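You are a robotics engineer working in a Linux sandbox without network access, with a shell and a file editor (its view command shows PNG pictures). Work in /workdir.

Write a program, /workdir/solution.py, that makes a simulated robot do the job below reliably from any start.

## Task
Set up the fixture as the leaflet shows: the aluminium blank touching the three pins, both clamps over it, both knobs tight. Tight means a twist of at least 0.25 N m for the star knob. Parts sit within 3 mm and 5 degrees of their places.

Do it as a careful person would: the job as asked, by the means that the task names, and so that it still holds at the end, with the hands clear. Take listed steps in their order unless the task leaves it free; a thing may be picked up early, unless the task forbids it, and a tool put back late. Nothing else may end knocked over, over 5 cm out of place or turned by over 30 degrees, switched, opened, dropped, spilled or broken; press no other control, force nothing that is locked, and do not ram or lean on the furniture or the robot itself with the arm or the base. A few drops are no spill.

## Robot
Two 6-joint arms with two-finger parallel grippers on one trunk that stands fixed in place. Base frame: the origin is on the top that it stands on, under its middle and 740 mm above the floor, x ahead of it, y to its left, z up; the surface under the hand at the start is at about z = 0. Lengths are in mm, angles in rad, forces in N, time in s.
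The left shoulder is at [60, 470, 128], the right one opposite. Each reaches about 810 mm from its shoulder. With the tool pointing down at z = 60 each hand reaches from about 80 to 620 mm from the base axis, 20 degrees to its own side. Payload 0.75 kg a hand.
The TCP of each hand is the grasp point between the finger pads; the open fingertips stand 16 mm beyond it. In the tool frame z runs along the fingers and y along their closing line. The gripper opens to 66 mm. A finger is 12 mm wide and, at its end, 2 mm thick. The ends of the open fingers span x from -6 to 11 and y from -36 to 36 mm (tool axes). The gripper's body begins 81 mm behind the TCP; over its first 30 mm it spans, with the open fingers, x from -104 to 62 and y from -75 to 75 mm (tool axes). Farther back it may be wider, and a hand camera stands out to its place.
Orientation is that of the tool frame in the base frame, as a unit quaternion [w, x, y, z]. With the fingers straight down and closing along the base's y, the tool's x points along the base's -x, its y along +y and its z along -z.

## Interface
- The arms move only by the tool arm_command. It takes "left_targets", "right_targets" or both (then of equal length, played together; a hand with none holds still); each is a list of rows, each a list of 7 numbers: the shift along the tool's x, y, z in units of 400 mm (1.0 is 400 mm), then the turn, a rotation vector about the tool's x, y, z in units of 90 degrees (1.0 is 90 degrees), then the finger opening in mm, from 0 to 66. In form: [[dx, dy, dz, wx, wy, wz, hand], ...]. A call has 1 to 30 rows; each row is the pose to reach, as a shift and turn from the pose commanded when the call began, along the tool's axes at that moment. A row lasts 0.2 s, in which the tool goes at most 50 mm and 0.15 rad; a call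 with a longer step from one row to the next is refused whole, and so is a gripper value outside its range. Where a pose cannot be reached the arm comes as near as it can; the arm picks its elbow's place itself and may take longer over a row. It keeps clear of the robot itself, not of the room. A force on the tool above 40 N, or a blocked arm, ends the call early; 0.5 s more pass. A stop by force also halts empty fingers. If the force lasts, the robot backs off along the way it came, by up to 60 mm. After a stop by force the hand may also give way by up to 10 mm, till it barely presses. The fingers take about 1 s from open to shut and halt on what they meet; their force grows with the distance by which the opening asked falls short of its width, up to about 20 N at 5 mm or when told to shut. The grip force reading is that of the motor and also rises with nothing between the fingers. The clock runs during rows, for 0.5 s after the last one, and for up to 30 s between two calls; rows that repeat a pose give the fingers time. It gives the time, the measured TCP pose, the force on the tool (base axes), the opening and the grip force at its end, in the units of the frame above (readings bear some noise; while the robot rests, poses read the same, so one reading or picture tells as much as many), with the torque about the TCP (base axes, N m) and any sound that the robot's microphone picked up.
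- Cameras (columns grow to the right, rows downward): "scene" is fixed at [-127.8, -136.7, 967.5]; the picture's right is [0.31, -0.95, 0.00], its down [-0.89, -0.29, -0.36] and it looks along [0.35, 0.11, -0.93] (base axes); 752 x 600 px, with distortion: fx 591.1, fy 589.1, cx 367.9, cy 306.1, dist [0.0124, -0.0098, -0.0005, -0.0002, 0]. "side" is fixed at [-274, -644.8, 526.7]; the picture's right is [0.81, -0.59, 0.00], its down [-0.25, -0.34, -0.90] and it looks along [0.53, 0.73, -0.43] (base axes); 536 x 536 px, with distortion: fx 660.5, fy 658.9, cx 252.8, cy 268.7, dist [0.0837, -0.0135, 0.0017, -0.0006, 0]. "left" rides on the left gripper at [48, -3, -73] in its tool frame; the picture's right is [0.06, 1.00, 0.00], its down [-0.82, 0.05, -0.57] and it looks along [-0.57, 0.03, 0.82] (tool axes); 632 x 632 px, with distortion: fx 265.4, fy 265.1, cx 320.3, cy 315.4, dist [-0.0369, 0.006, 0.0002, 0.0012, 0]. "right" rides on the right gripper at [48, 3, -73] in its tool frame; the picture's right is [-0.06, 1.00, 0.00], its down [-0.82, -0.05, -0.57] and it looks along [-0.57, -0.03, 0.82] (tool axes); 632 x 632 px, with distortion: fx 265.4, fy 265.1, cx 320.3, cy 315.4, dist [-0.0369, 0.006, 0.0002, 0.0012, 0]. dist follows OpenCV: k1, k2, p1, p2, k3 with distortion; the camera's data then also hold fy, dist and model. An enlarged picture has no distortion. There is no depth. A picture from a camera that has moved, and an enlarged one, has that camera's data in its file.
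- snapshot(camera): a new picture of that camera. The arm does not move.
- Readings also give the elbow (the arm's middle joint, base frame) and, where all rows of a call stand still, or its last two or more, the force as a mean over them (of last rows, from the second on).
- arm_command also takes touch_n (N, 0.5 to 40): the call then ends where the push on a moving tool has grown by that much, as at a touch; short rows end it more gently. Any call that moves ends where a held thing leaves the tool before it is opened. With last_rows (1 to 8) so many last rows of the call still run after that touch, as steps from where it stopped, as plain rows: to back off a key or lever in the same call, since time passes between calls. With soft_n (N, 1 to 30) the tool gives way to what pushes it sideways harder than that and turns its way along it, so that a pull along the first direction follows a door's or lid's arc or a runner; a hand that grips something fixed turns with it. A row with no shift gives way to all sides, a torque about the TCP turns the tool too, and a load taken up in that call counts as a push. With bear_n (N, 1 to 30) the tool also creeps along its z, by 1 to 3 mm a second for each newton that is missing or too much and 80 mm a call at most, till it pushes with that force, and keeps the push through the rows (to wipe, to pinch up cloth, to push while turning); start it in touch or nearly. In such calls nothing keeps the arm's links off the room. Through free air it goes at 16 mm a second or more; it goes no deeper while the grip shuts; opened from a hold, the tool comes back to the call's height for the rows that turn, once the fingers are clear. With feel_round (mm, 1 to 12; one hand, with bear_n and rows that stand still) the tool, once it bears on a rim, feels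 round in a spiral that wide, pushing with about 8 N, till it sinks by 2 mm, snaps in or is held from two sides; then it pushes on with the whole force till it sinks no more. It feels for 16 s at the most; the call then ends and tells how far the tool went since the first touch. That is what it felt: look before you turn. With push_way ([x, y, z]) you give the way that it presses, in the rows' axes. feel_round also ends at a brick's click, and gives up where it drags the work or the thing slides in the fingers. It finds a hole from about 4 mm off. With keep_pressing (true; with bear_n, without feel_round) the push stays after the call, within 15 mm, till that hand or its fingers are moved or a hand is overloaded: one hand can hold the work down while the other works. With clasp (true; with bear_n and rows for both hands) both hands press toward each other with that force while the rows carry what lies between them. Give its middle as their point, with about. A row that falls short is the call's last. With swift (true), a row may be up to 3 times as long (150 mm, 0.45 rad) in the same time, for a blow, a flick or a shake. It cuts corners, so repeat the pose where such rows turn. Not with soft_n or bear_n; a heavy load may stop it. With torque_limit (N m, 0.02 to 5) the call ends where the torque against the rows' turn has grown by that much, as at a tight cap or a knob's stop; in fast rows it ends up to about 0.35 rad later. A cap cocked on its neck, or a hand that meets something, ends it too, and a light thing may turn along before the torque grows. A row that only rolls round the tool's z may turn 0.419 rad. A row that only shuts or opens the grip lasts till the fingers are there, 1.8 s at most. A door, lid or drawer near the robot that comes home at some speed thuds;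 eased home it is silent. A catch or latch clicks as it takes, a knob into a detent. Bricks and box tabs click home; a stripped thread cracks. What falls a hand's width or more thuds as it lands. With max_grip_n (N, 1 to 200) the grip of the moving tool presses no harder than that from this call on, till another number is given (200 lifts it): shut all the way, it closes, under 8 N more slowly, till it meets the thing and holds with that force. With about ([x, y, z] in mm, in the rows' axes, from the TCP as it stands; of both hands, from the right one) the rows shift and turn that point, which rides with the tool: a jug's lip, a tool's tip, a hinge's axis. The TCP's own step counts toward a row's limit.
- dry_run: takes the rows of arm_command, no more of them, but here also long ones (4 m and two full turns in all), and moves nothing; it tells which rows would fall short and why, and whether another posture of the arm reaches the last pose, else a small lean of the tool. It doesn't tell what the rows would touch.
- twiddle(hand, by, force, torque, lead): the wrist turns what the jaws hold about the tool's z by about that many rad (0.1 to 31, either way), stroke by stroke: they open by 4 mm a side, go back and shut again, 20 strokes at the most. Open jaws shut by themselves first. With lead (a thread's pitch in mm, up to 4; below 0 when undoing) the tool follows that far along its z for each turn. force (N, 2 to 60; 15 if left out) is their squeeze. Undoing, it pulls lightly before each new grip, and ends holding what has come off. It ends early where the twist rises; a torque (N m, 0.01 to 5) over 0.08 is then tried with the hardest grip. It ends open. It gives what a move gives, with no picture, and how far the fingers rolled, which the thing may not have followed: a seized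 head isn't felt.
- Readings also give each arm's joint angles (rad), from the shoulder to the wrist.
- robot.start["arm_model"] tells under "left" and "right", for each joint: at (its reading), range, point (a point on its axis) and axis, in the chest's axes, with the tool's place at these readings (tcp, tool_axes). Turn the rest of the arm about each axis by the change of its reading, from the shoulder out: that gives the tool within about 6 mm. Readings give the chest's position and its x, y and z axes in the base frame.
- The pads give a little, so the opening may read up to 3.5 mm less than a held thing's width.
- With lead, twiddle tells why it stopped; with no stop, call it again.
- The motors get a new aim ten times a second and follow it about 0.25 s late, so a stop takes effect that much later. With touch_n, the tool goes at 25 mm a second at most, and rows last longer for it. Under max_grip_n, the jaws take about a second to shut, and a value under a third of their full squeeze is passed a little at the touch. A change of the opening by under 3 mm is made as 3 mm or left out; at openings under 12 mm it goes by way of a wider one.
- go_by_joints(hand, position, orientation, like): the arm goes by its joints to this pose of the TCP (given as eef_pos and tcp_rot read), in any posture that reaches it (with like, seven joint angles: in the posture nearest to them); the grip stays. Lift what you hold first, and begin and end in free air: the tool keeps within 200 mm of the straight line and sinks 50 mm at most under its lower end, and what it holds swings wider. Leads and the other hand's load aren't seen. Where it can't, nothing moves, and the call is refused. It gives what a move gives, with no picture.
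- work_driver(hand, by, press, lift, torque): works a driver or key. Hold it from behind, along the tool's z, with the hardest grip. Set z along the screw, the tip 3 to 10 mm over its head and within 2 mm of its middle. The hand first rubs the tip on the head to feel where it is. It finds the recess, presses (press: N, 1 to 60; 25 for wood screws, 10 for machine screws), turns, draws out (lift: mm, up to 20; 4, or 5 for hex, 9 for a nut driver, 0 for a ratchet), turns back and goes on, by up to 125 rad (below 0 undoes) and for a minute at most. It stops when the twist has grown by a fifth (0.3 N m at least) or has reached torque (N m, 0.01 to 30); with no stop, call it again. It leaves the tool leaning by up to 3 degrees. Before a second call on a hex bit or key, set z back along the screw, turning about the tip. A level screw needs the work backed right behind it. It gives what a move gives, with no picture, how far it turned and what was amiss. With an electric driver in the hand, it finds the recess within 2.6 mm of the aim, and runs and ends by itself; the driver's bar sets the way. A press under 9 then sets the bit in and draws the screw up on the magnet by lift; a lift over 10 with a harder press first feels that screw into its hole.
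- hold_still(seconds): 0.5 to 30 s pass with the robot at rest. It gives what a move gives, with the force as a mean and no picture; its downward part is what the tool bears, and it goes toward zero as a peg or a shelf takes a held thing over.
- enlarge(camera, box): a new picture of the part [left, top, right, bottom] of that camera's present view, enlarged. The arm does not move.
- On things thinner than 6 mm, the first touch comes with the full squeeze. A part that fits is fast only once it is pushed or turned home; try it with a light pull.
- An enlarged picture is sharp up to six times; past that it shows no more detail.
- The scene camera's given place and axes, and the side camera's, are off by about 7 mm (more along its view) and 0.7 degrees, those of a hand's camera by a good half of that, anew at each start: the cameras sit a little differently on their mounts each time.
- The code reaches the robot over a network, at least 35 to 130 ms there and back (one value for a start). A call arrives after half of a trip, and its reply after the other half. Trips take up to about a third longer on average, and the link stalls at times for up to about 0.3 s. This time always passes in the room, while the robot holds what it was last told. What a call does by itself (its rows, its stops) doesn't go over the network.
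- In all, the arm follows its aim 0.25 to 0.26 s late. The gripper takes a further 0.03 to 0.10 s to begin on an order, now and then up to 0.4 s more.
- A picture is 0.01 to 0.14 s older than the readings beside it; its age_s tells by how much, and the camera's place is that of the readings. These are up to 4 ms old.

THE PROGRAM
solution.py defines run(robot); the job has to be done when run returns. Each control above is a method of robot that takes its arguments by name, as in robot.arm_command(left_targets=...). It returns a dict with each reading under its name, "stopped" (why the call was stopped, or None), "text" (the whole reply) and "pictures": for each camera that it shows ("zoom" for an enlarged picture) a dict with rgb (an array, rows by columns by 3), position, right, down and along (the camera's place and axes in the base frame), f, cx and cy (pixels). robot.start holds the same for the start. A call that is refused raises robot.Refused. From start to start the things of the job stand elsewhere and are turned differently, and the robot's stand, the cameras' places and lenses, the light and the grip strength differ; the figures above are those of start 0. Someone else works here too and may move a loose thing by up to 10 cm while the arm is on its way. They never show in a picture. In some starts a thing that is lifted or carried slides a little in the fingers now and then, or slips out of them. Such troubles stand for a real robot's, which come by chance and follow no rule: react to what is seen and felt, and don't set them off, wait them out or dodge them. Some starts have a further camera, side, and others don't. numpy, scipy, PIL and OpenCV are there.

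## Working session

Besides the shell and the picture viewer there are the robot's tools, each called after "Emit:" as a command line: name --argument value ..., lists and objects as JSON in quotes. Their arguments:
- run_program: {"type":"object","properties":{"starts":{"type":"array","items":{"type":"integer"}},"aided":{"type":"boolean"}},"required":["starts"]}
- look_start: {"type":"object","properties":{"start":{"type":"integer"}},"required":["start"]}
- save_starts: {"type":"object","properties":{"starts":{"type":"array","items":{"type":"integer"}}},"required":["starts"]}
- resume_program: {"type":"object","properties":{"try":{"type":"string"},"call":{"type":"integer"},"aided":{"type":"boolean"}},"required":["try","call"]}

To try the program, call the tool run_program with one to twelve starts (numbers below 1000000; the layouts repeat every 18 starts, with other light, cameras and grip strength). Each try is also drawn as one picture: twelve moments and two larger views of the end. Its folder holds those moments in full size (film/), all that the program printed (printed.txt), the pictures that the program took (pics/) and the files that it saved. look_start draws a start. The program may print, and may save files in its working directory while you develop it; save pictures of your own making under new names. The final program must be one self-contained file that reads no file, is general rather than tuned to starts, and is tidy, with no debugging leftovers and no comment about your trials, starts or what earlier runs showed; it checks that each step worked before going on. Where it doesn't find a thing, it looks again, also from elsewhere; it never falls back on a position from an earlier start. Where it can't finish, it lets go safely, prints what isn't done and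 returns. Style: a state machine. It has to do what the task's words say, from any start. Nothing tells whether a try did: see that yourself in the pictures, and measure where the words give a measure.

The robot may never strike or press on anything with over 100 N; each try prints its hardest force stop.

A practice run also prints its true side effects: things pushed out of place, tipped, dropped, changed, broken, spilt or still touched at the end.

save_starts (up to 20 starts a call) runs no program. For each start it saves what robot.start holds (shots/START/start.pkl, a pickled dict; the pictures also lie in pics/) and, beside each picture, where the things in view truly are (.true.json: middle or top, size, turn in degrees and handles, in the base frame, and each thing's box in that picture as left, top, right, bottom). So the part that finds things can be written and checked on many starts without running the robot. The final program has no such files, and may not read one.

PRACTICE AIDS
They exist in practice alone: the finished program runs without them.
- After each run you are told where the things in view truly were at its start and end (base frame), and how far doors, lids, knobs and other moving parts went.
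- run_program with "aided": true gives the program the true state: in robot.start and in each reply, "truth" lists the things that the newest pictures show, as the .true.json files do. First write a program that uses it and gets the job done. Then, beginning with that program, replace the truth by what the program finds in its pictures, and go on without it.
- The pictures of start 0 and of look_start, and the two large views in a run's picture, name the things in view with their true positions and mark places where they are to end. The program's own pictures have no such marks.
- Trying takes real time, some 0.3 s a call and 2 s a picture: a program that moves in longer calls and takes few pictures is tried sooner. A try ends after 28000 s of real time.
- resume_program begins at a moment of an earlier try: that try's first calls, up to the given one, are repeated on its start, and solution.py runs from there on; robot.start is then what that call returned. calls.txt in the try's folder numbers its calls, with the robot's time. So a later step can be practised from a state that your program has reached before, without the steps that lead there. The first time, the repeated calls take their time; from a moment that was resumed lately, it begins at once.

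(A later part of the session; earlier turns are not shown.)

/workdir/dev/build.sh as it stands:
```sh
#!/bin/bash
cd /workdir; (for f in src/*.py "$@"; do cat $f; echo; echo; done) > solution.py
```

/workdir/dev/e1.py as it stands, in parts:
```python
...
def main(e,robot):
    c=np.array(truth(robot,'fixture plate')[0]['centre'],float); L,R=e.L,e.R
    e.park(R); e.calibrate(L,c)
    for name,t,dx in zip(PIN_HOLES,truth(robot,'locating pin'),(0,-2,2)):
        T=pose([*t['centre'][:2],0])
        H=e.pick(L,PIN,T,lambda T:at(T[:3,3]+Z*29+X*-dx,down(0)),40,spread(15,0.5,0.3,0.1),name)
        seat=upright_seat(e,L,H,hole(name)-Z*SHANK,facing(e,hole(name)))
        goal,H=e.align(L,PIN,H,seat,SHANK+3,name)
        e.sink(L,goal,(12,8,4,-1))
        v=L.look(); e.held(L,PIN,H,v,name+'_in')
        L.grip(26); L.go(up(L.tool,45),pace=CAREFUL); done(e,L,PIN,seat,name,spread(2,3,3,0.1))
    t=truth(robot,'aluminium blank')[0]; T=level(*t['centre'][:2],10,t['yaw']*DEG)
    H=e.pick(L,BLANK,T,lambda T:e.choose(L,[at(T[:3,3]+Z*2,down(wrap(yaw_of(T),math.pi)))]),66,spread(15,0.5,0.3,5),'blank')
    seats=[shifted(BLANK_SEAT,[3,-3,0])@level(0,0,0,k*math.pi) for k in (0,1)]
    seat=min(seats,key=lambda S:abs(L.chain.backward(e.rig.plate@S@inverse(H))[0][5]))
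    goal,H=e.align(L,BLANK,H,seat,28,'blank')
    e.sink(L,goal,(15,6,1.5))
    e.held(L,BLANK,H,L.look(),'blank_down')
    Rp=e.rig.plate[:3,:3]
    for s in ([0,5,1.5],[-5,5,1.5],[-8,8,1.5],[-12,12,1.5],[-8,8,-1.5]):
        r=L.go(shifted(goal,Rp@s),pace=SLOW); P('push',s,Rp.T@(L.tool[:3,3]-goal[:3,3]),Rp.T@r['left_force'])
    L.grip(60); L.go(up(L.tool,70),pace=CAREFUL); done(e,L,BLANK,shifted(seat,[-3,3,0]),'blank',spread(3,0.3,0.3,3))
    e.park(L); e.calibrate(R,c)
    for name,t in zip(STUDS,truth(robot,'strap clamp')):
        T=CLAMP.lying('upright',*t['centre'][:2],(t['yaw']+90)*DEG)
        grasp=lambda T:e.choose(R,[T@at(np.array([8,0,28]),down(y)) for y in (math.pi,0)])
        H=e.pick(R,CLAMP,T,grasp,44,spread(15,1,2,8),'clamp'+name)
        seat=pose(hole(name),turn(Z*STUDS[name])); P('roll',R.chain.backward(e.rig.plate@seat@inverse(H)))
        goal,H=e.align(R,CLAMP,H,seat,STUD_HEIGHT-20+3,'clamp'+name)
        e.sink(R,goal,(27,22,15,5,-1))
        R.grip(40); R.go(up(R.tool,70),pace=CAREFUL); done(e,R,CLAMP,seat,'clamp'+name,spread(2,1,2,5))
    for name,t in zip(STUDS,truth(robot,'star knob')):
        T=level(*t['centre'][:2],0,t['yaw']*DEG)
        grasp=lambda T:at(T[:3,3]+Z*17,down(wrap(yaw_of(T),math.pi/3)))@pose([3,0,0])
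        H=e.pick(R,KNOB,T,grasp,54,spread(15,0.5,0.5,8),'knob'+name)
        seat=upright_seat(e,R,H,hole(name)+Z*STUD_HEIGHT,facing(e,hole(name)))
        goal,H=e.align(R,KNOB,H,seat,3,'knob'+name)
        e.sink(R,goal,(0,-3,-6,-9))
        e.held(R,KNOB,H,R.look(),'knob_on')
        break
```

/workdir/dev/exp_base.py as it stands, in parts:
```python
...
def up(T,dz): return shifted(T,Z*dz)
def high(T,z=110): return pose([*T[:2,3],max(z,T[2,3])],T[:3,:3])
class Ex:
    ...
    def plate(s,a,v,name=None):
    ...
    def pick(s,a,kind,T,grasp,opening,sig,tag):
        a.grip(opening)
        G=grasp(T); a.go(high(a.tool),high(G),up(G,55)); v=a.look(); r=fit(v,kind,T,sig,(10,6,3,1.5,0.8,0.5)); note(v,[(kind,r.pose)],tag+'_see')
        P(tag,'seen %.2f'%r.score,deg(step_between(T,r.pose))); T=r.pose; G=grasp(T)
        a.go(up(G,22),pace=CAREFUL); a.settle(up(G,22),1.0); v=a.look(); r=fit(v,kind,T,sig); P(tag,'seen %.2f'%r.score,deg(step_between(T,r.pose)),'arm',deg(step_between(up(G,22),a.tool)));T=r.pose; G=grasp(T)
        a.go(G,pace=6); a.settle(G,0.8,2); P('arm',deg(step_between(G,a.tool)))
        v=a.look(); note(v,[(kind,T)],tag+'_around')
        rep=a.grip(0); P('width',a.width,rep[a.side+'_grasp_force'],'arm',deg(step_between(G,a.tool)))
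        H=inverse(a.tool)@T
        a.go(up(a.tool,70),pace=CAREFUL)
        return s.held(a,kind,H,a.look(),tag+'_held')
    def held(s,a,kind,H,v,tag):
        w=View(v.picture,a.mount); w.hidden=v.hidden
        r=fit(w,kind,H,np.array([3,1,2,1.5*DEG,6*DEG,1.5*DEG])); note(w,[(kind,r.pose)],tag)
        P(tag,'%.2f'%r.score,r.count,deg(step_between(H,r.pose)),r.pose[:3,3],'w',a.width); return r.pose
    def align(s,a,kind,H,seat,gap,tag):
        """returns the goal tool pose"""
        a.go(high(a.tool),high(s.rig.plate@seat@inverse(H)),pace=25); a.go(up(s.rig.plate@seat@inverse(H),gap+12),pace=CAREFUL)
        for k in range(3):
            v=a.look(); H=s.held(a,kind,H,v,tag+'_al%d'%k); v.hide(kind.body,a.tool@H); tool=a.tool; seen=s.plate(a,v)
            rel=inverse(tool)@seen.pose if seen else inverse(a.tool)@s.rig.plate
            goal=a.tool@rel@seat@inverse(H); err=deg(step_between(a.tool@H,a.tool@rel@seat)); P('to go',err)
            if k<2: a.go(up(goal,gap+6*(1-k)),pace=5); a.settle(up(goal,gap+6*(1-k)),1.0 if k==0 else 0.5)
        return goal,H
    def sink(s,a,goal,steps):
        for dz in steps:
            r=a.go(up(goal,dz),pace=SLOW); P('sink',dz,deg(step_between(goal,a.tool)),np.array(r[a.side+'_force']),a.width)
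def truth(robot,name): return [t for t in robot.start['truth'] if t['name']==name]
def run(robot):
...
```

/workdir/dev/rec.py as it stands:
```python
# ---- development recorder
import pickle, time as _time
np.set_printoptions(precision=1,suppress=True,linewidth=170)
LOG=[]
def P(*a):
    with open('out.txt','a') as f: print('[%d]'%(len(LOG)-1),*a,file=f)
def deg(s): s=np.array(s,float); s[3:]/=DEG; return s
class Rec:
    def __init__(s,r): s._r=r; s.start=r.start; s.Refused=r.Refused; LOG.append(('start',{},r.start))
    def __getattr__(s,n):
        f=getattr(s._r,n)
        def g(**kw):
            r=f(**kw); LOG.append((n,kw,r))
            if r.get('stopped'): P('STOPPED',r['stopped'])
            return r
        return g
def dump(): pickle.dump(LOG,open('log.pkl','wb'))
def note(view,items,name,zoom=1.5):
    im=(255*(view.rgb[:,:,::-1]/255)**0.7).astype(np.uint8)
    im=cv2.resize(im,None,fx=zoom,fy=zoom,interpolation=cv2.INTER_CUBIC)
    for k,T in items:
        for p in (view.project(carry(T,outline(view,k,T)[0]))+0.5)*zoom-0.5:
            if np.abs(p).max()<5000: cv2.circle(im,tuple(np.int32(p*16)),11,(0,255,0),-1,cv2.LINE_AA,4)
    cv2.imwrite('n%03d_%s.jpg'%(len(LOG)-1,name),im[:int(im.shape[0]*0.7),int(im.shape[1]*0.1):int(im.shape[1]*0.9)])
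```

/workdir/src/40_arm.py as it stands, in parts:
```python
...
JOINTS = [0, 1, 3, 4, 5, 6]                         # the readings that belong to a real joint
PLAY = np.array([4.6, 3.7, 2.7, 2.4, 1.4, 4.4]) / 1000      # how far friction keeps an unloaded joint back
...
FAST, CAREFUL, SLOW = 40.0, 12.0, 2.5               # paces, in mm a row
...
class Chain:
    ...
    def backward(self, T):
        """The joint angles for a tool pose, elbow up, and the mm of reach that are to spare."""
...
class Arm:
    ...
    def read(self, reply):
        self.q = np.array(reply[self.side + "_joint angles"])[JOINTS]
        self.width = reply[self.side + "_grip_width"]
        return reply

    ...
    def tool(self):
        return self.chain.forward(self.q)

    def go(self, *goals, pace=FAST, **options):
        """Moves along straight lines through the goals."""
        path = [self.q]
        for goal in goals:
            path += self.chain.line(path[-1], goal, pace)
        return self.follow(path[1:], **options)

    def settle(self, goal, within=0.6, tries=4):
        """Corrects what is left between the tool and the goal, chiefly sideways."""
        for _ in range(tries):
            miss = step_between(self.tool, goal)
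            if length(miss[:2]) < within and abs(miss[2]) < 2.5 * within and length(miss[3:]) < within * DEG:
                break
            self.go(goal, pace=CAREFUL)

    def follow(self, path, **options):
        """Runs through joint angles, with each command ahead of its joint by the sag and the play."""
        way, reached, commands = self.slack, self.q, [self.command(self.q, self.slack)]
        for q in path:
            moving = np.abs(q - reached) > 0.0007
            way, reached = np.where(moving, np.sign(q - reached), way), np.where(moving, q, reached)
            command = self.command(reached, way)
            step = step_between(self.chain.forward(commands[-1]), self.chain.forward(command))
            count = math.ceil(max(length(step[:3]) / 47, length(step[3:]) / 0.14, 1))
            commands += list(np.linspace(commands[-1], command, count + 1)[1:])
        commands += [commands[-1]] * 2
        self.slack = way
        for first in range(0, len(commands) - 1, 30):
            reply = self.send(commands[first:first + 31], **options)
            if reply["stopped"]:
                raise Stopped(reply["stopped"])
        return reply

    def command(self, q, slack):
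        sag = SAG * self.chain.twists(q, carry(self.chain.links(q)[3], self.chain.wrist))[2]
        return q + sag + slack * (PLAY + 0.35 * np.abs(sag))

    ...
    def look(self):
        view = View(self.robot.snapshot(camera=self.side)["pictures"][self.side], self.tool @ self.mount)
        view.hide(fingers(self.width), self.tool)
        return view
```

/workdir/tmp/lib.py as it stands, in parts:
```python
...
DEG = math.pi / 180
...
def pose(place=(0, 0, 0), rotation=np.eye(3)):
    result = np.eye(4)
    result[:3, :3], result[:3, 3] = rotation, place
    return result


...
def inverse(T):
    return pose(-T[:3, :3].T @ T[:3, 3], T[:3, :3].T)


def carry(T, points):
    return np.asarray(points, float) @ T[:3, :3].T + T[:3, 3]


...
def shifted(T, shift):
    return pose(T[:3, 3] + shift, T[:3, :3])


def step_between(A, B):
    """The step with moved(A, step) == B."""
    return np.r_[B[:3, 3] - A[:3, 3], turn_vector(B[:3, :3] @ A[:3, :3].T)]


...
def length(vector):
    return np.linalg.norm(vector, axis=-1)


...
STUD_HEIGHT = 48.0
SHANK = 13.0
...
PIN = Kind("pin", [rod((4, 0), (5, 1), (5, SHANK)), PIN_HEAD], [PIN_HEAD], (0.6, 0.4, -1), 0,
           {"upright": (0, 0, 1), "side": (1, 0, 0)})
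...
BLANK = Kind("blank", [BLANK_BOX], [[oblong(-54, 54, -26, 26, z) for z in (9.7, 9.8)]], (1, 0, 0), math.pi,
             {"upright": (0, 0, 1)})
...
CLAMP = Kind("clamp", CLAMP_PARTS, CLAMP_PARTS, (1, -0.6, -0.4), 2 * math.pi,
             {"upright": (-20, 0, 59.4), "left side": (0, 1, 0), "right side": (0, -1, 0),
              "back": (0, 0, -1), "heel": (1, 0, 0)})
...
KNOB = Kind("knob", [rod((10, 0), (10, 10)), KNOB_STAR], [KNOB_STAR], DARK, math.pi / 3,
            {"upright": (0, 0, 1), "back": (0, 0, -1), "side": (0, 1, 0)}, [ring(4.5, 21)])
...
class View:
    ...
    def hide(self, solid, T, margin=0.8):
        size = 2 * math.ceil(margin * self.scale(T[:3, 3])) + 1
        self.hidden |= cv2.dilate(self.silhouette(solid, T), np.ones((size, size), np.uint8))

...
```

```bash
cd /workdir && python3 - <<'E'
s=open('src/40_arm.py').read()
a=s.index('PLAY = '); b=s.index('SAG = ')
s=s[:a]+'''PLAY = np.array([3.3, 2.8, 2.0, 1.5, 0.8, 3.0]) / 1000      # most of what friction keeps an unloaded joint back
STILL = np.array([0.7, 0.5, 0.7, 2.0, 1.0, 4.0]) / 1000     # smaller turns are left out
'''+s[b:]
s=s.replace('''        self.q = np.array(reply[self.side + "_joint angles"])[JOINTS]
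''','''        w, x, y, z = reply[self.side + "_tcp_rot"]
        read = pose(reply[self.side + "_eef_pos"], Rotation.from_quat([x, y, z, w]).as_matrix())
        self.q = self.chain.backward(read)[0] + self.chain.offsets
''')
a=s.index('    def settle('); b=s.index('            command = self.command(reached, way)')
s=s[:a]+'''    def aim(self, goal, tip):
        """The goal for a tip that rides with the tool, with a turn too small to matter left out."""
        if length(step_between(self.tool, goal)[3:]) > 0.7 * DEG:
            return goal
        return shifted(self.tool, carry(goal, tip) - carry(self.tool, tip))

    def settle(self, goal, tip=np.zeros(3), within=0.5, tries=10):
        """Creeps up on the goal until the tip is there, to a finer measure sideways than in height."""
        for _ in range(tries):
            miss = step_between(self.tool, self.aim(goal, tip))
            if length(miss[:2]) < within and abs(miss[2]) < 2.5 * within and length(miss[3:]) < 2 * within * DEG:
                break
            self.go(self.aim(goal, tip), pace=CAREFUL)

    def press(self, goal, tip, lag=6.0):
        """Lowers the tip to the goal in short steps, till it is there or lags. Returns the height that is left."""
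        behind, wanted = 0.0, carry(goal, tip)
        while behind < lag and (left := (carry(self.tool, tip) - wanted)[2]) > 0.5:
            step = min(4.0, max(left, 1.5), lag + 1 - behind)
            self.go(self.aim(shifted(goal, Z * (left - step)), tip), pace=SLOW)
            behind = max(0.0, behind + step - 1.25 * (left - (carry(self.tool, tip) - wanted)[2]))
        return (carry(self.tool, tip) - wanted)[2]

    def follow(self, path, **options):
        """Runs through joint angles, with each command ahead of its joint by the sag and the play."""
        way = np.where(np.abs(np.array(path) - self.q).max(0) > STILL, self.slack, 0)
        reached, commands = self.q, [self.command(self.q, self.slack)]
        for q in path:
            moving = np.abs(q - reached) > STILL
            way, reached = np.where(moving, np.sign(q - reached), way), np.where(moving, q, reached)
'''+s[b:]
s=s.replace("(PLAY + 0.35 * np.abs(sag))","(PLAY + 0.28 * np.abs(sag))")
open('src/40_arm.py','w').write(s)
s=open('dev/exp_base.py').read()
s=s.replace("a.settle(up(G,22),1.0)","a.settle(up(G,22),within=1.0)").replace("a.settle(G,0.8,2)","a.settle(G,within=0.8,tries=3)")
s=s.replace("(10,6,3,1.5,0.8,0.5)","(20,14,10,6,3,1.5,0.8,0.5)")
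a=s.index('    def align'); b=s.index('def truth')
s=s[:a]+'''    def align(s,a,kind,H,seat,gap,tag,tip):
        a.go(high(a.tool),high(s.rig.plate@seat@inverse(H)),pace=25); a.go(up(s.rig.plate@seat@inverse(H),gap+12),pace=CAREFUL)
        for k in range(2):
            goal,H=s.sight(a,kind,H,seat,tag); n=len(LOG)
            g=up(goal,gap+4*(1-k)); a.settle(g,carry(H,tip),1.0 if k==0 else 0.45); P('settled',len(LOG)-n,carry(a.tool@H,tip)-carry(g@H,tip))
        return goal,H
    def sight(s,a,kind,H,seat,tag):
        v=a.look(); H=s.held(a,kind,H,v,tag+'_al'); v.hide(kind.body,a.tool@H); tool=a.tool; seen=s.plate(a,v)
        rel=inverse(tool)@seen.pose if seen else inverse(a.tool)@s.rig.plate
        P('to go',deg(step_between(a.tool@H,a.tool@rel@seat))); return a.tool@rel@seat@inverse(H),H
    def insert(s,a,kind,H,seat,entry,tag,tip,end=-2):
        goal,H=s.align(a,kind,H,seat,entry+3,tag,tip); t=carry(H,tip)
        for k in range(4):
            n=len(LOG); left=a.press(up(goal,entry-4),t); P('press left %.1f'%left,len(LOG)-n,carry(a.tool,t)-carry(up(goal,entry),t),np.array(LOG[-1][2][a.side+'_force']))
            if left<1.5: break
            a.go(up(a.tool,10),pace=5); goal,H=s.sight(a,kind,H,seat,tag); t=carry(H,tip); a.settle(up(goal,entry+3),t,0.45)
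        n=len(LOG); left=a.press(up(goal,end),t); P('home left %.1f'%left,len(LOG)-n,carry(a.tool,t)-carry(goal,t),np.array(LOG[-1][2][a.side+'_force']))
        return goal,H
'''+s[b:]
open('dev/exp_base.py','w').write(s)
s=open('dev/e1.py').read()
s=s.replace('''        goal,H=e.align(L,PIN,H,seat,SHANK+3,name)
        e.sink(L,goal,(12,8,4,-1))
''','''        goal,H=e.insert(L,PIN,H,seat,SHANK,name,np.zeros(3))
''').replace("Z*29+X","Z*27+X").replace("(0,-2,2)","(0,-1,1)")
s=s.replace('''    goal,H=e.align(L,BLANK,H,seat,28,'blank')
    e.sink(L,goal,(15,6,1.5))
''','''    goal,H=e.insert(L,BLANK,H,seat,24,'blank',np.zeros(3),end=1.5)
''').replace("Z*2,down","Z*5,down")
s=s.replace("for s in ([0,5,1.5],[-5,5,1.5],[-8,8,1.5],[-12,12,1.5],[-8,8,-1.5]):","for s in ([0,3,1],[-3,4,1],[-5,5,1],[-5,5,1],[-5,5,0.5],[-4,4,-1.5]):")
s=s.replace('''        goal,H=e.align(R,CLAMP,H,seat,STUD_HEIGHT-20+3,'clamp'+name)
        e.sink(R,goal,(27,22,15,5,-1))
''','''        goal,H=e.insert(R,CLAMP,H,seat,STUD_HEIGHT-20,'clamp'+name,Z*20)
''').replace("for y in (math.pi,0)])","for y in ((0,math.pi) if name=='B6' else (math.pi,0))])")
s=s.replace('''        goal,H=e.align(R,KNOB,H,seat,3,'knob'+name)
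        e.sink(R,goal,(0,-3,-6,-9))
''','''        goal,H=e.insert(R,KNOB,H,seat,0,'knob'+name,np.zeros(3),end=-18)
''')
open('dev/e1.py','w').write(s)
E
dev/build.sh dev/rec.py dev/exp_base.py dev/e1.py
```

```text
(no output)
```

Emit:
run_program --starts '[22]' --aided true

```text
start 22: the program ran to its end; ended at 439 s after 321 calls; force stops 0; side effects: fx knob0 is still touched; picture: runs/011_start22/film.png
truly, at the start (base frame, mm): fixture plate middle [317.0, -2.0, 32.0], turned -19.0 degrees; locating pin middle [148.0, 183.0, 19.0], turned 11.0 degrees; locating pin middle [150.0, -9.0, 19.0], turned -97.0 degrees; locating pin middle [134.0, 108.0, 19.0], turned -15.0 degrees; aluminium blank middle [368.0, 261.0, 10.0], turned -130.0 degrees; strap clamp middle [123.0, -87.0, 7.0], turned -162.0 degrees; strap clamp middle [185.0, -353.0, 7.0], turned 164.0 degrees; star knob middle [302.0, -292.0, 11.0], turned 158.0 degrees; star knob middle [394.0, -162.0, 11.0], turned -80.0 degrees; clamp rest middle [275.0, -195.0, 14.0], turned -90.0 degrees; pin rack middle [248.0, 210.0, 9.0], turned -90.0 degrees; fixture leaflet middle [571.0, -7.0, 133.0], turned -87.0 degrees; brass thumb nut middle [328.0, 430.0, 8.0], turned -90.0 degrees; flanged bush middle [248.0, 430.0, 11.0], turned -90.0 degrees; brass thumb nut middle [338.0, 495.0, 8.0], turned -90.0 degrees
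truly, at the end (base frame, mm): fixture plate middle [317.0, -2.0, 32.0], turned -19.0 degrees; locating pin middle [289.0, 55.0, 22.0], turned 168.0 degrees; locating pin middle [346.0, 36.0, 22.0], turned -52.0 degrees; locating pin middle [251.0, 36.0, 22.0], turned 134.0 degrees; aluminium blank middle [308.0, 13.0, 26.0], turned 161.0 degrees; strap clamp middle [292.0, -29.0, 32.0], turned -19.0 degrees; strap clamp middle [185.0, -353.0, 7.0], turned 164.0 degrees; star knob middle [288.0, -40.0, 66.0], turned 32.0 degrees; star knob middle [394.0, -162.0, 11.0], turned -80.0 degrees; clamp rest middle [275.0, -195.0, 14.0], turned -90.0 degrees; pin rack middle [248.0, 210.0, 9.0], turned -90.0 degrees; steel roller middle [268.0, 511.0, 20.0], turned -90.0 degrees; steel roller middle [228.0, 511.0, 20.0], turned -90.0 degrees; steel roller middle [268.0, 547.0, 20.0], turned -90.0 degrees; flanged bush middle [248.0, 430.0, 11.0], turned -90.0 degrees; steel roller middle [228.0, 547.0, 20.0], turned -90.0 degrees
```

```bash
cd /workdir && grep -vE ' plate 0|_al |to go' runs/011_start22/out.txt | cut -c1-130
```

```text
[2] fingers True
[11] A2 seen 0.75 [ 3.9 -2.7 -0.2 -0.  -0.1 -0. ]
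[14] A2 seen 0.82 [ 0.4 -0.1 -0.2  0.  -0.   0. ] arm [ 0.1  0.  -1.   0.3  0.3  0.4]
[16] arm [ 0.3  0.7 -0.9  0.1  0.1  0.2]
[18] width 14.8 20.7 arm [-0.4 -0.3 -1.1 -0.2 -0.1 -0.1]
[20] A2_held 1.00 28 [-0.4  0.1  0.2  0.  -0.9 -0. ] [ 3.3  0.4 36.1] w 14.8
[25] settled 1 [-0.6  0.6 -0.6]
[27] settled 1 [-0.1  0.  -0.9]
[29] press left 0.2 2 [-0.3  0.5 -3.8] [-0.4 -0.6  2.6]
[36] home left 1.0 7 [ 0.5 -0.5 -1. ] [ 0.7 -1.2 11. ]
[37] A2_in 0.96 27 [-0.5 -0.   0.1  0.1 -0.3  0. ] [ 2.5  0.4 36.3] w 14.8
[40] final A2 0.85 [-0.2 -0.2 -1.2 -0.   0.2 -0. ]
[44] A4 seen 0.68 [-4.3 -4.3 -0.1  0.  -0.   0. ]
[47] A4 seen 0.61 [-0.2 -0.1 -0.2 -0.  -0.   0. ] arm [ 0.2  0.1 -0.6  0.1  0.1 -0. ]
[49] arm [-0.1  0.5 -0.8 -0.4 -0.3 -0.2]
[51] width 14.8 21.0 arm [-0.6  0.6 -0.8 -0.4 -0.2 -0.2]
[53] A4_held 1.00 29 [-1.   0.6  0.4  0.8 -1.9  0. ] [ 3.5  0.3 36.5] w 14.8
[57] settled 1 [ 0.6 -0.1  0.3]
[60] settled 2 [-0.3  0.  -0.4]
[62] press left -0.1 2 [ 0.1  0.1 -4.1] [ 0.4 -1.5  3. ]
[66] home left 2.8 4 [-0.1 -0.6  0.8] [ 1.8 -1.2 12.1]
[67] A4_in 1.00 28 [-0.9  0.   0.3  0.2 -2.  -0. ] [ 2.7  0.3 36.8] w 14.8
[70] final A4 0.67 [ 0.1  0.1 -0.6  0.2  0.2 -0. ]
[73] B1 seen 0.72 [ 1.2 -4.8 -0.2 -0.  -0.  -0. ]
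[77] B1 seen 0.83 [ 0.1  0.1 -0.2  0.  -0.  -0. ] arm [-0.8 -0.2 -0.9  0.1  0.3  0.1]
[81] arm [-0.1 -0.6  1.6 -0.2 -0.1 -0.1]
[83] width 14.8 20.6 arm [ 0.4 -1.5  1.7 -0.3 -0.3 -0.2]
[85] B1_held 1.00 29 [-1.7 -1.1  0.2 -0.3 -0.9  0. ] [ 1.9  0.6 38.8] w 14.8
[90] settled 1 [ 0.7 -0.6  1. ]
[101] settled 10 [ 0.5 -1.   3.4]
[105] press left -2.1 4 [-0.2  0.4 -6.1] [-2.1  2.6  1. ]
[112] home left 0.8 7 [ 0.5 -0.5 -1.2] [ 2.2 -2.5 10.2]
[113] B1_in 0.93 29 [-0.8 -0.1  0.2  0.1 -0.8 -0. ] [ 0.9  0.4 39.2] w 14.8
[116] final B1 0.83 [-0.  -0.1 -1.1  0.2  0.3 -0. ]
[120] blank seen 1.00 [ 5.1 -9.8  1.2  0.1 -0.1 -0.5]
[126] blank seen 1.00 [-0.   0.1 -0.3 -0.  -0.1  0.1] arm [ 0.4 -0.7 -0.  -0.1 -0.2  0. ]
[130] arm [-0.3  0.6  0.  -0.   0.3  0.1]
[132] width 51.8 21.2 arm [ 0.5 -0.2  0.4 -0.2  0.1  0.1]
[134] blank_held 0.99 265 [-0.3 -0.3 -0.3  0.2  0.1  0.1] [ 3.8  0.2 15.1] w 51.8
[138] settled 1 [ 0.1 -0.4  0.3]
[149] settled 10 [-1.   1.1 -0.9]
[150] press left 7.8 1 [ 0.4 -0.9  3.8] [-3.1  6.7 -2.2]
[166] press left -1.9 4 [-1.6  0.1 -5.9] [-3.4  6.5 -2.5]
[170] home left 0.1 4 [ 0.1 -0.5  1.6] [-5.2 10.8 -2.7]
[171] blank_down 1.00 264 [-0.1 -0.  -0.   0.1 -0.   0. ] [ 3.8  0.2 14.8] w 51.8
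[172] push [0, 3, 1] [ 0.8  1.  -0.5] [10.5 -9.4 -1.4]
[173] push [-3, 4, 1] [-2.3  3.5 -0.4] [ 11.1 -10.   -2.8]
[174] push [-5, 5, 1] [-2.8  4.2  0.6] [ 14.1 -13.4  -5.5]
[175] push [-5, 5, 1] [-3.1  4.2  1.2] [ 3.  -2.7 -6.7]
[176] push [-5, 5, 0.5] [-3.7  4.4  2.8] [ 2.3 -1.1 -4.6]
[177] push [-4, 4, -1.5] [-3.7  4.4  2.9] [ 2.5 -0.9 -2.6]
[180] final blank 1.00 [-0.3  0.4 -0.3 -0.  -0.1  0.1]
[182] fingers True
[191] clampD3 seen 1.00 [ 6.2 -1.7  0.1 -0.6  1.2  0.3]
[194] clampD3 seen 1.00 [-0.1  0.5  0.3  0.6 -0.5 -0.2] arm [-0.5 -0.2 -1.8 -0.2  0.2  0.1]
[197] arm [-0.4 -0.3 -0.5  0.1  0.  -0.2]
[199] width 23.5 21.2 arm [-0.5  0.5 -0.5  0.3 -0.1 -0.1]
[201] clampD3_held 1.00 106 [-0.2  0.3  0.3  0.5 -0.2 -0. ] [-3.6  0.2 37.6] w 23.5
[201] roll (array([ 1.1,  0.6,  1.3, -0. ,  1.3,  3. ]), np.float64(97.93619177485937))
[207] settled 2 [ 0.6 -0.2  0.2]
[212] settled 4 [-0.2  0.  -0.7]
[215] press left -0.8 3 [ 0.1  0.2 -4.8] [-0.1 -0.7  0.9]
[225] home left 1.8 10 [ 0.1  0.2 -0.2] [-0.9 -1.3 11.9]
[228] final clampD3 0.91 [-0.1  1.1 -0.1  1.9  0.3 -0.2]
[231] clampB6 seen 0.95 [ 6.6 -0.3 -1.8 -0.2 -0.4  0.1]
[243] clampB6 seen 0.96 [-0.3  0.2 -0.2 -0.3 -0.3 -0.3] arm [-2.1 -0.3  9.3  0.4  0.4 -0.1]
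[247] arm [-1.9 -0.9 30.8  0.5  0.7  0.1]
[249] width 0.0 16.1 arm [-1.6 -0.9 30.6  0.6  0.6  0.1]
[251] clampB6_held 0.00 94 [ 0.  0.  0.  0. -0. -0.] [ 3.2  1.8 67.5] w 0.0
[251] roll (array([ 1. ,  0.9,  0.7, -0. ,  1.6, -1.9]), np.float64(17.508188367093453))
[258] settled 3 [0.1 0.2 0.7]
[259] no plate
[269] settled 10 [0.6 0.5 1.7]
[271] press left -3.0 2 [ 0.3 -0.2 -7. ] [ 9.8 15.1  2.2]
[278] home left -0.3 7 [-0.3 -0.6 -2.3] [ -8.1 -13.   -2.5]
[281] final clampB6 0.00 [ 0. -0.  0. -0.  0.  0.]
[285] knobD3 seen 0.86 [ 7.1 -0.5 -0.5 -0.  -0.1  0. ]
[290] knobD3 seen 0.84 [-0.1 -0.  -0.4 -0.  -0.   0.1] arm [-0.7  0.5 -0.4 -0.1  0.4 -0. ]
[292] arm [ 0.3  0.4 -0.2  0.   0.   0. ]
[294] width 32.5 20.5 arm [ 0.4 -0.1 -0.2 -0.  -0.1 -0.1]
[296] knobD3_held 0.89 87 [-0.8  0.3  0.2 -0.2 -1.7  0.9] [ 0.6  0.2 27.1] w 32.5
[303] settled 3 [ 0.5 -0.9  0.4]
[314] settled 10 [-0.1  0.9 -0.1]
[316] press left -0.1 2 [-0.3 -0.2 -4.1] [0.7 0.7 2.1]
[320] home left 8.9 4 [-0.2  0.2 -9.1] [-0.1 -1.8 15.1]
[321] knob_on 0.60 86 [-0.6 -0.1 -0.3  0.1 -2.3  0.1] [-0.5  0.1 27.1] w 32.2
```

```bash
cd /workdir && ls && ls src dev runs && wc -l src/* dev/*.py && cat src/00_head.py src/10_geometry.py src/20_things.py
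```

```text
dev
pics
runs
shots
solution.py
src
start0
tmp
dev:
base.py
base2.py
build.sh
dbg.py
e1.py
e2.py
exp_base.py
kin.py
plot.py
rec.py
v0.py

runs:
002_start1
003_start0
004_start0
004_start1
004_start5
005_start0
006_start4
007_start12
007_start4
007_start7
008_start4
009_start22
010_start4
011_start22

src:
00_head.py
10_geometry.py
20_things.py
30_view.py
40_arm.py
50_plate.py
55_rig.py
    6 src/00_head.py
  138 src/10_geometry.py
   99 src/20_things.py
  134 src/30_view.py
  164 src/40_arm.py
   71 src/50_plate.py
   72 src/55_rig.py
   31 dev/base.py
   36 dev/base2.py
   23 dev/dbg.py
   44 dev/e1.py
   12 dev/e2.py
   72 dev/exp_base.py
   27 dev/kin.py
   19 dev/plot.py
   24 dev/rec.py
  113 dev/v0.py
 1085 total
import itertools
import math

import cv2
import numpy as np
from scipy.spatial.transform import Rotation
# ---------------------------------------------------------------- geometry
# Poses are 4 x 4 matrices; lengths are in mm, angles in rad.

X, Y, Z = np.eye(3)
DEG = math.pi / 180


def turn(vector):
    """The rotation matrix of a rotation vector."""
    return cv2.Rodrigues(np.asarray(vector, float))[0]


def turn_vector(matrix):
    return Rotation.from_matrix(matrix).as_rotvec()


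def pose(place=(0, 0, 0), rotation=np.eye(3)):
    result = np.eye(4)
    result[:3, :3], result[:3, 3] = rotation, place
    return result


def level(x, y, z, yaw):
    return pose((x, y, z), turn(Z * yaw))


def inverse(T):
    return pose(-T[:3, :3].T @ T[:3, 3], T[:3, :3].T)


def carry(T, points):
    return np.asarray(points, float) @ T[:3, :3].T + T[:3, 3]


def moved(T, step):
    """T shifted by step[:3] and turned about its own origin by step[3:], both in the outer axes."""
    return pose(T[:3, 3] + step[:3], turn(step[3:]) @ T[:3, :3])


def shifted(T, shift):
    return pose(T[:3, 3] + shift, T[:3, :3])


def step_between(A, B):
    """The step with moved(A, step) == B."""
    return np.r_[B[:3, 3] - A[:3, 3], turn_vector(B[:3, :3] @ A[:3, :3].T)]


def yaw_of(T):
    return math.atan2(T[1, 0] - T[0, 1], T[0, 0] + T[1, 1])


def wrap(angle, period=2 * math.pi):
    return (angle + period / 2) % period - period / 2


def length(vector):
    return np.linalg.norm(vector, axis=-1)


def unit(vector):
    return vector / (length(vector)[..., None] + 1e-12)


def angle_between(a, b):
    return math.acos(np.clip(unit(a) @ unit(b), -1, 1))


def angle_about(axis, a, b):
    """The turn about the axis that takes direction a towards direction b."""
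    return math.atan2(axis @ np.cross(a, b), a @ b - (a @ axis) * (b @ axis))


def swing(a, b):
    """The least rotation that takes direction a to direction b."""
    return turn(unit(np.cross(a, b)) * angle_between(a, b))


def spread(xy, z, tilt, yaw):
    """Standard deviations of a pose, from mm and degrees."""
    return np.array([xy, xy, z, tilt * DEG, tilt * DEG, yaw * DEG])


def ring(radius, z, count=24):
    angles = np.arange(count) * 2 * math.pi / count
    return np.c_[radius * np.cos(angles), radius * np.sin(angles), np.full(count, float(z))]


def oblong(x0, x1, y0, y1, z):
    return np.array([[x0, y0, z], [x1, y0, z], [x1, y1, z], [x0, y1, z]], float)


class Solid:
    """A body made of stacks of counter-clockwise outlines, each stack from the bottom up."""

    def __init__(self, *stacks):
        corners, self.faces = [], []
        for stack in stacks:
            count = len(stack[0])
            ids = len(corners) + np.arange(len(stack) * count).reshape(-1, count)
            corners += list(np.concatenate(stack))
            self.faces += [ids[0, ::-1], ids[-1]]
            self.faces += [np.array([low[k - 1], low[k], high[k], high[k - 1]])
                           for low, high in zip(ids, ids[1:]) for k in range(count)]
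        self.corners = np.array(corners)
        polygons = [self.corners[face] for face in self.faces]
        self.middles = np.array([p.mean(0) for p in polygons])
        self.normals = unit(np.array([np.cross(p, np.roll(p, -1, 0)).sum(0) for p in polygons]))
        owner = {(a, b): k for k, face in enumerate(self.faces) for a, b in zip(face, np.roll(face, -1))}
        self.edges = np.array([(a, b, k, owner[b, a]) for (a, b), k in owner.items()])

    def facing(self, eye):
        return ((eye - self.middles) * self.normals).sum(1) > 0

    def contour(self, eye, spacing):
        """Points on the edges between faces seen and unseen from the eye, and their tangents."""
        seen = self.facing(eye)
        edges = self.edges[seen[self.edges[:, 2]] & ~seen[self.edges[:, 3]]]
        return along_edges(self.corners[edges[:, 0]], self.corners[edges[:, 1]], spacing)

    def paint(self, mask, pixels, eye):
        """Fills the body's silhouette into the mask, given the pixels of its corners."""
        fixed = np.round(np.clip(pixels, -1e4, 1e4) * 16).astype(np.int32)
        for k in np.nonzero(self.facing(eye))[0]:
            cv2.fillPoly(mask, [fixed[self.faces[k]]], 1, shift=4)
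        return mask


def along_edges(starts, ends, spacing):
    counts = np.maximum(1, np.round(length(ends - starts) / spacing)).astype(int)
    which = np.repeat(np.arange(len(counts)), counts)
    share = (np.arange(counts.sum()) - (np.cumsum(counts) - counts)[which] + 0.5) / counts[which]
    run = (ends - starts)[which]
    return starts[which] + share[:, None] * run, unit(run)


def along_loop(loop, spacing):
    return along_edges(loop, np.roll(loop, -1, 0), spacing)
# ---------------------------------------------------------------- the things of the job
# The plate's frame lies in the middle of its top face: x runs from column 1 to 6, y from row D to A.

PLATE_HALF = np.array([102.0, 73.0])
PLATE_HEIGHT = 16.0
STUD_HEIGHT = 48.0
SHANK = 13.0
BLANK_HALF = np.array([54.0, 26.0, 10.0])
CLAMP_HEIGHT = 32.0
KNOB_HEIGHT = 22.0


def hole(name):
    return np.array([30.0 * int(name[1]) - 105, 45 - 30.0 * "ABCD".index(name[0]), 0])


PIN_HOLES = ("A2", "A4", "B1")
STUDS = {"D3": 90 * DEG, "B6": 180 * DEG}           # with the way that the clamp's nose points
HOLES = np.array([hole(row + column) for row in "ABCD" for column in "123456" if row + column not in STUDS])
LABELS = np.array([hole("A" + column) + 19.5 * Y for column in "123456"]
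                  + [hole(row + "1") - 18 * X for row in "ABCD"])
BLANK_SEAT = pose((hole("B1")[0] + 8 + BLANK_HALF[0], hole("A2")[1] - 8 - BLANK_HALF[1], BLANK_HALF[2]))

LIGHT = np.array([0.33, 0.34, 0.33])                # weights of red, green and blue that make an edge
DARK = np.array([0.0, -0.3, -0.7])


def star(inset, z):
    angles = np.arange(48) * math.pi / 24
    radii = 16.6 + 2.4 * np.cos(6 * angles) - inset
    return np.c_[radii * np.cos(angles), radii * np.sin(angles), np.full(48, float(z))]


def strap(inset, z):
    side = np.array([[-24 + inset, 12 - inset], [32, 12 - inset], [46 - inset, 7 - 0.7 * inset]])
    return np.c_[np.r_[side * [1, -1], side[::-1]], np.full(6, float(z))]


def slab(z):
    corners = [[1, 1], [-1, 1], [-1, -1], [1, -1]] * (PLATE_HALF - 6)
    arcs = ring(6, z, 12)
    return np.concatenate([arcs[np.arange(3 * k, 3 * k + 4) % 12] + [*c, 0] for k, c in enumerate(corners)])


def rod(*steps):
    return [ring(radius, z) for radius, z in steps]


class Kind:
    """A kind of part: its shape, how it shows in a picture and the ways in which it can lie."""

    def __init__(self, name, stacks, shown, colour, period, rests=(), rims=()):
        self.name, self.colour, self.period = name, np.asarray(colour, float), period
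        self.body, self.shown = Solid(*stacks), Solid(*shown)
        self.rims = [loop[::-1] for loop in rims]
        self.middle = (self.shown.corners.min(0) + self.shown.corners.max(0)) / 2
        self.rests = {}
        for rest, up in dict(rests).items():
            rotation = swing(unit(np.array(up, float)), Z) if up[2] > -1 else turn(Y * math.pi)
            self.rests[rest] = shifted(pose(rotation=rotation), [*-(rotation @ self.middle)[:2], 0])
            self.rests[rest][2, 3] = -carry(pose(rotation=rotation), self.body.corners)[:, 2].min()

    def lying(self, rest, x, y, yaw):
        return level(x, y, 0, yaw) @ self.rests[rest]


PIN_HEAD = rod((8, SHANK), (8, 35.5), (6.5, 37))
PIN = Kind("pin", [rod((4, 0), (5, 1), (5, SHANK)), PIN_HEAD], [PIN_HEAD], (0.6, 0.4, -1), 0,
           {"upright": (0, 0, 1), "side": (1, 0, 0)})

BLANK_BOX = [oblong(-54, 54, -26, 26, z) for z in (-10, 10)]
BLANK = Kind("blank", [BLANK_BOX], [[oblong(-54, 54, -26, 26, z) for z in (9.7, 9.8)]], (1, 0, 0), math.pi,
             {"upright": (0, 0, 1)})

CLAMP_PARTS = [[oblong(-24, -14, -12, 12, z) for z in (0, 20)],
               [strap(0.6, 20), strap(0, 20.6), strap(0, 31.4), strap(0.6, CLAMP_HEIGHT)]]
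CLAMP = Kind("clamp", CLAMP_PARTS, CLAMP_PARTS, (1, -0.6, -0.4), 2 * math.pi,
             {"upright": (-20, 0, 59.4), "left side": (0, 1, 0), "right side": (0, -1, 0),
              "back": (0, 0, -1), "heel": (1, 0, 0)})

KNOB_STAR = [star(1, 10), star(0, 11), star(0, 21), star(1, KNOB_HEIGHT)]
KNOB = Kind("knob", [rod((10, 0), (10, 10)), KNOB_STAR], [KNOB_STAR], DARK, math.pi / 3,
            {"upright": (0, 0, 1), "back": (0, 0, -1), "side": (0, 1, 0)}, [ring(4.5, 21)])

PLATE_SLAB = [slab(-PLATE_HEIGHT), slab(-0.8), slab(0) * [*(1 - 0.8 / PLATE_HALF), 1]]
PLATE = Kind("plate", [PLATE_SLAB], [PLATE_SLAB], DARK, 2 * math.pi,
             rims=[ring(5.2, -0.6, 16) + place for place in HOLES])
STUD_RODS = Solid(*[[loop + hole(name) for loop in rod((4, 0), (4, STUD_HEIGHT))] for name in STUDS])

# A finger from its root to its tip, in the tool frame: z, least and most x, and how far its inner
# and its outer face stand out from the opening.
FINGER = np.array([[-70, -20, 20, 8.0, 26.0], [-52, -25, 26, 7.0, 25.5], [-45, -26, 29.5, 6.4, 25.5],
                   [-36, -21, 27, 5.5, 24.5], [-29, -18.2, 18.2, 4.8, 21.9], [16, -0.4, 9.4, -0.1, 1.3]])


def fingers(opening):
    half = opening / 2
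    return Solid([oblong(x0, x1, half + inner, half + outer, z) for z, x0, x1, inner, outer in FINGER],
                 [oblong(x0, x1, -half - outer, -half - inner, z) for z, x0, x1, inner, outer in FINGER])
```

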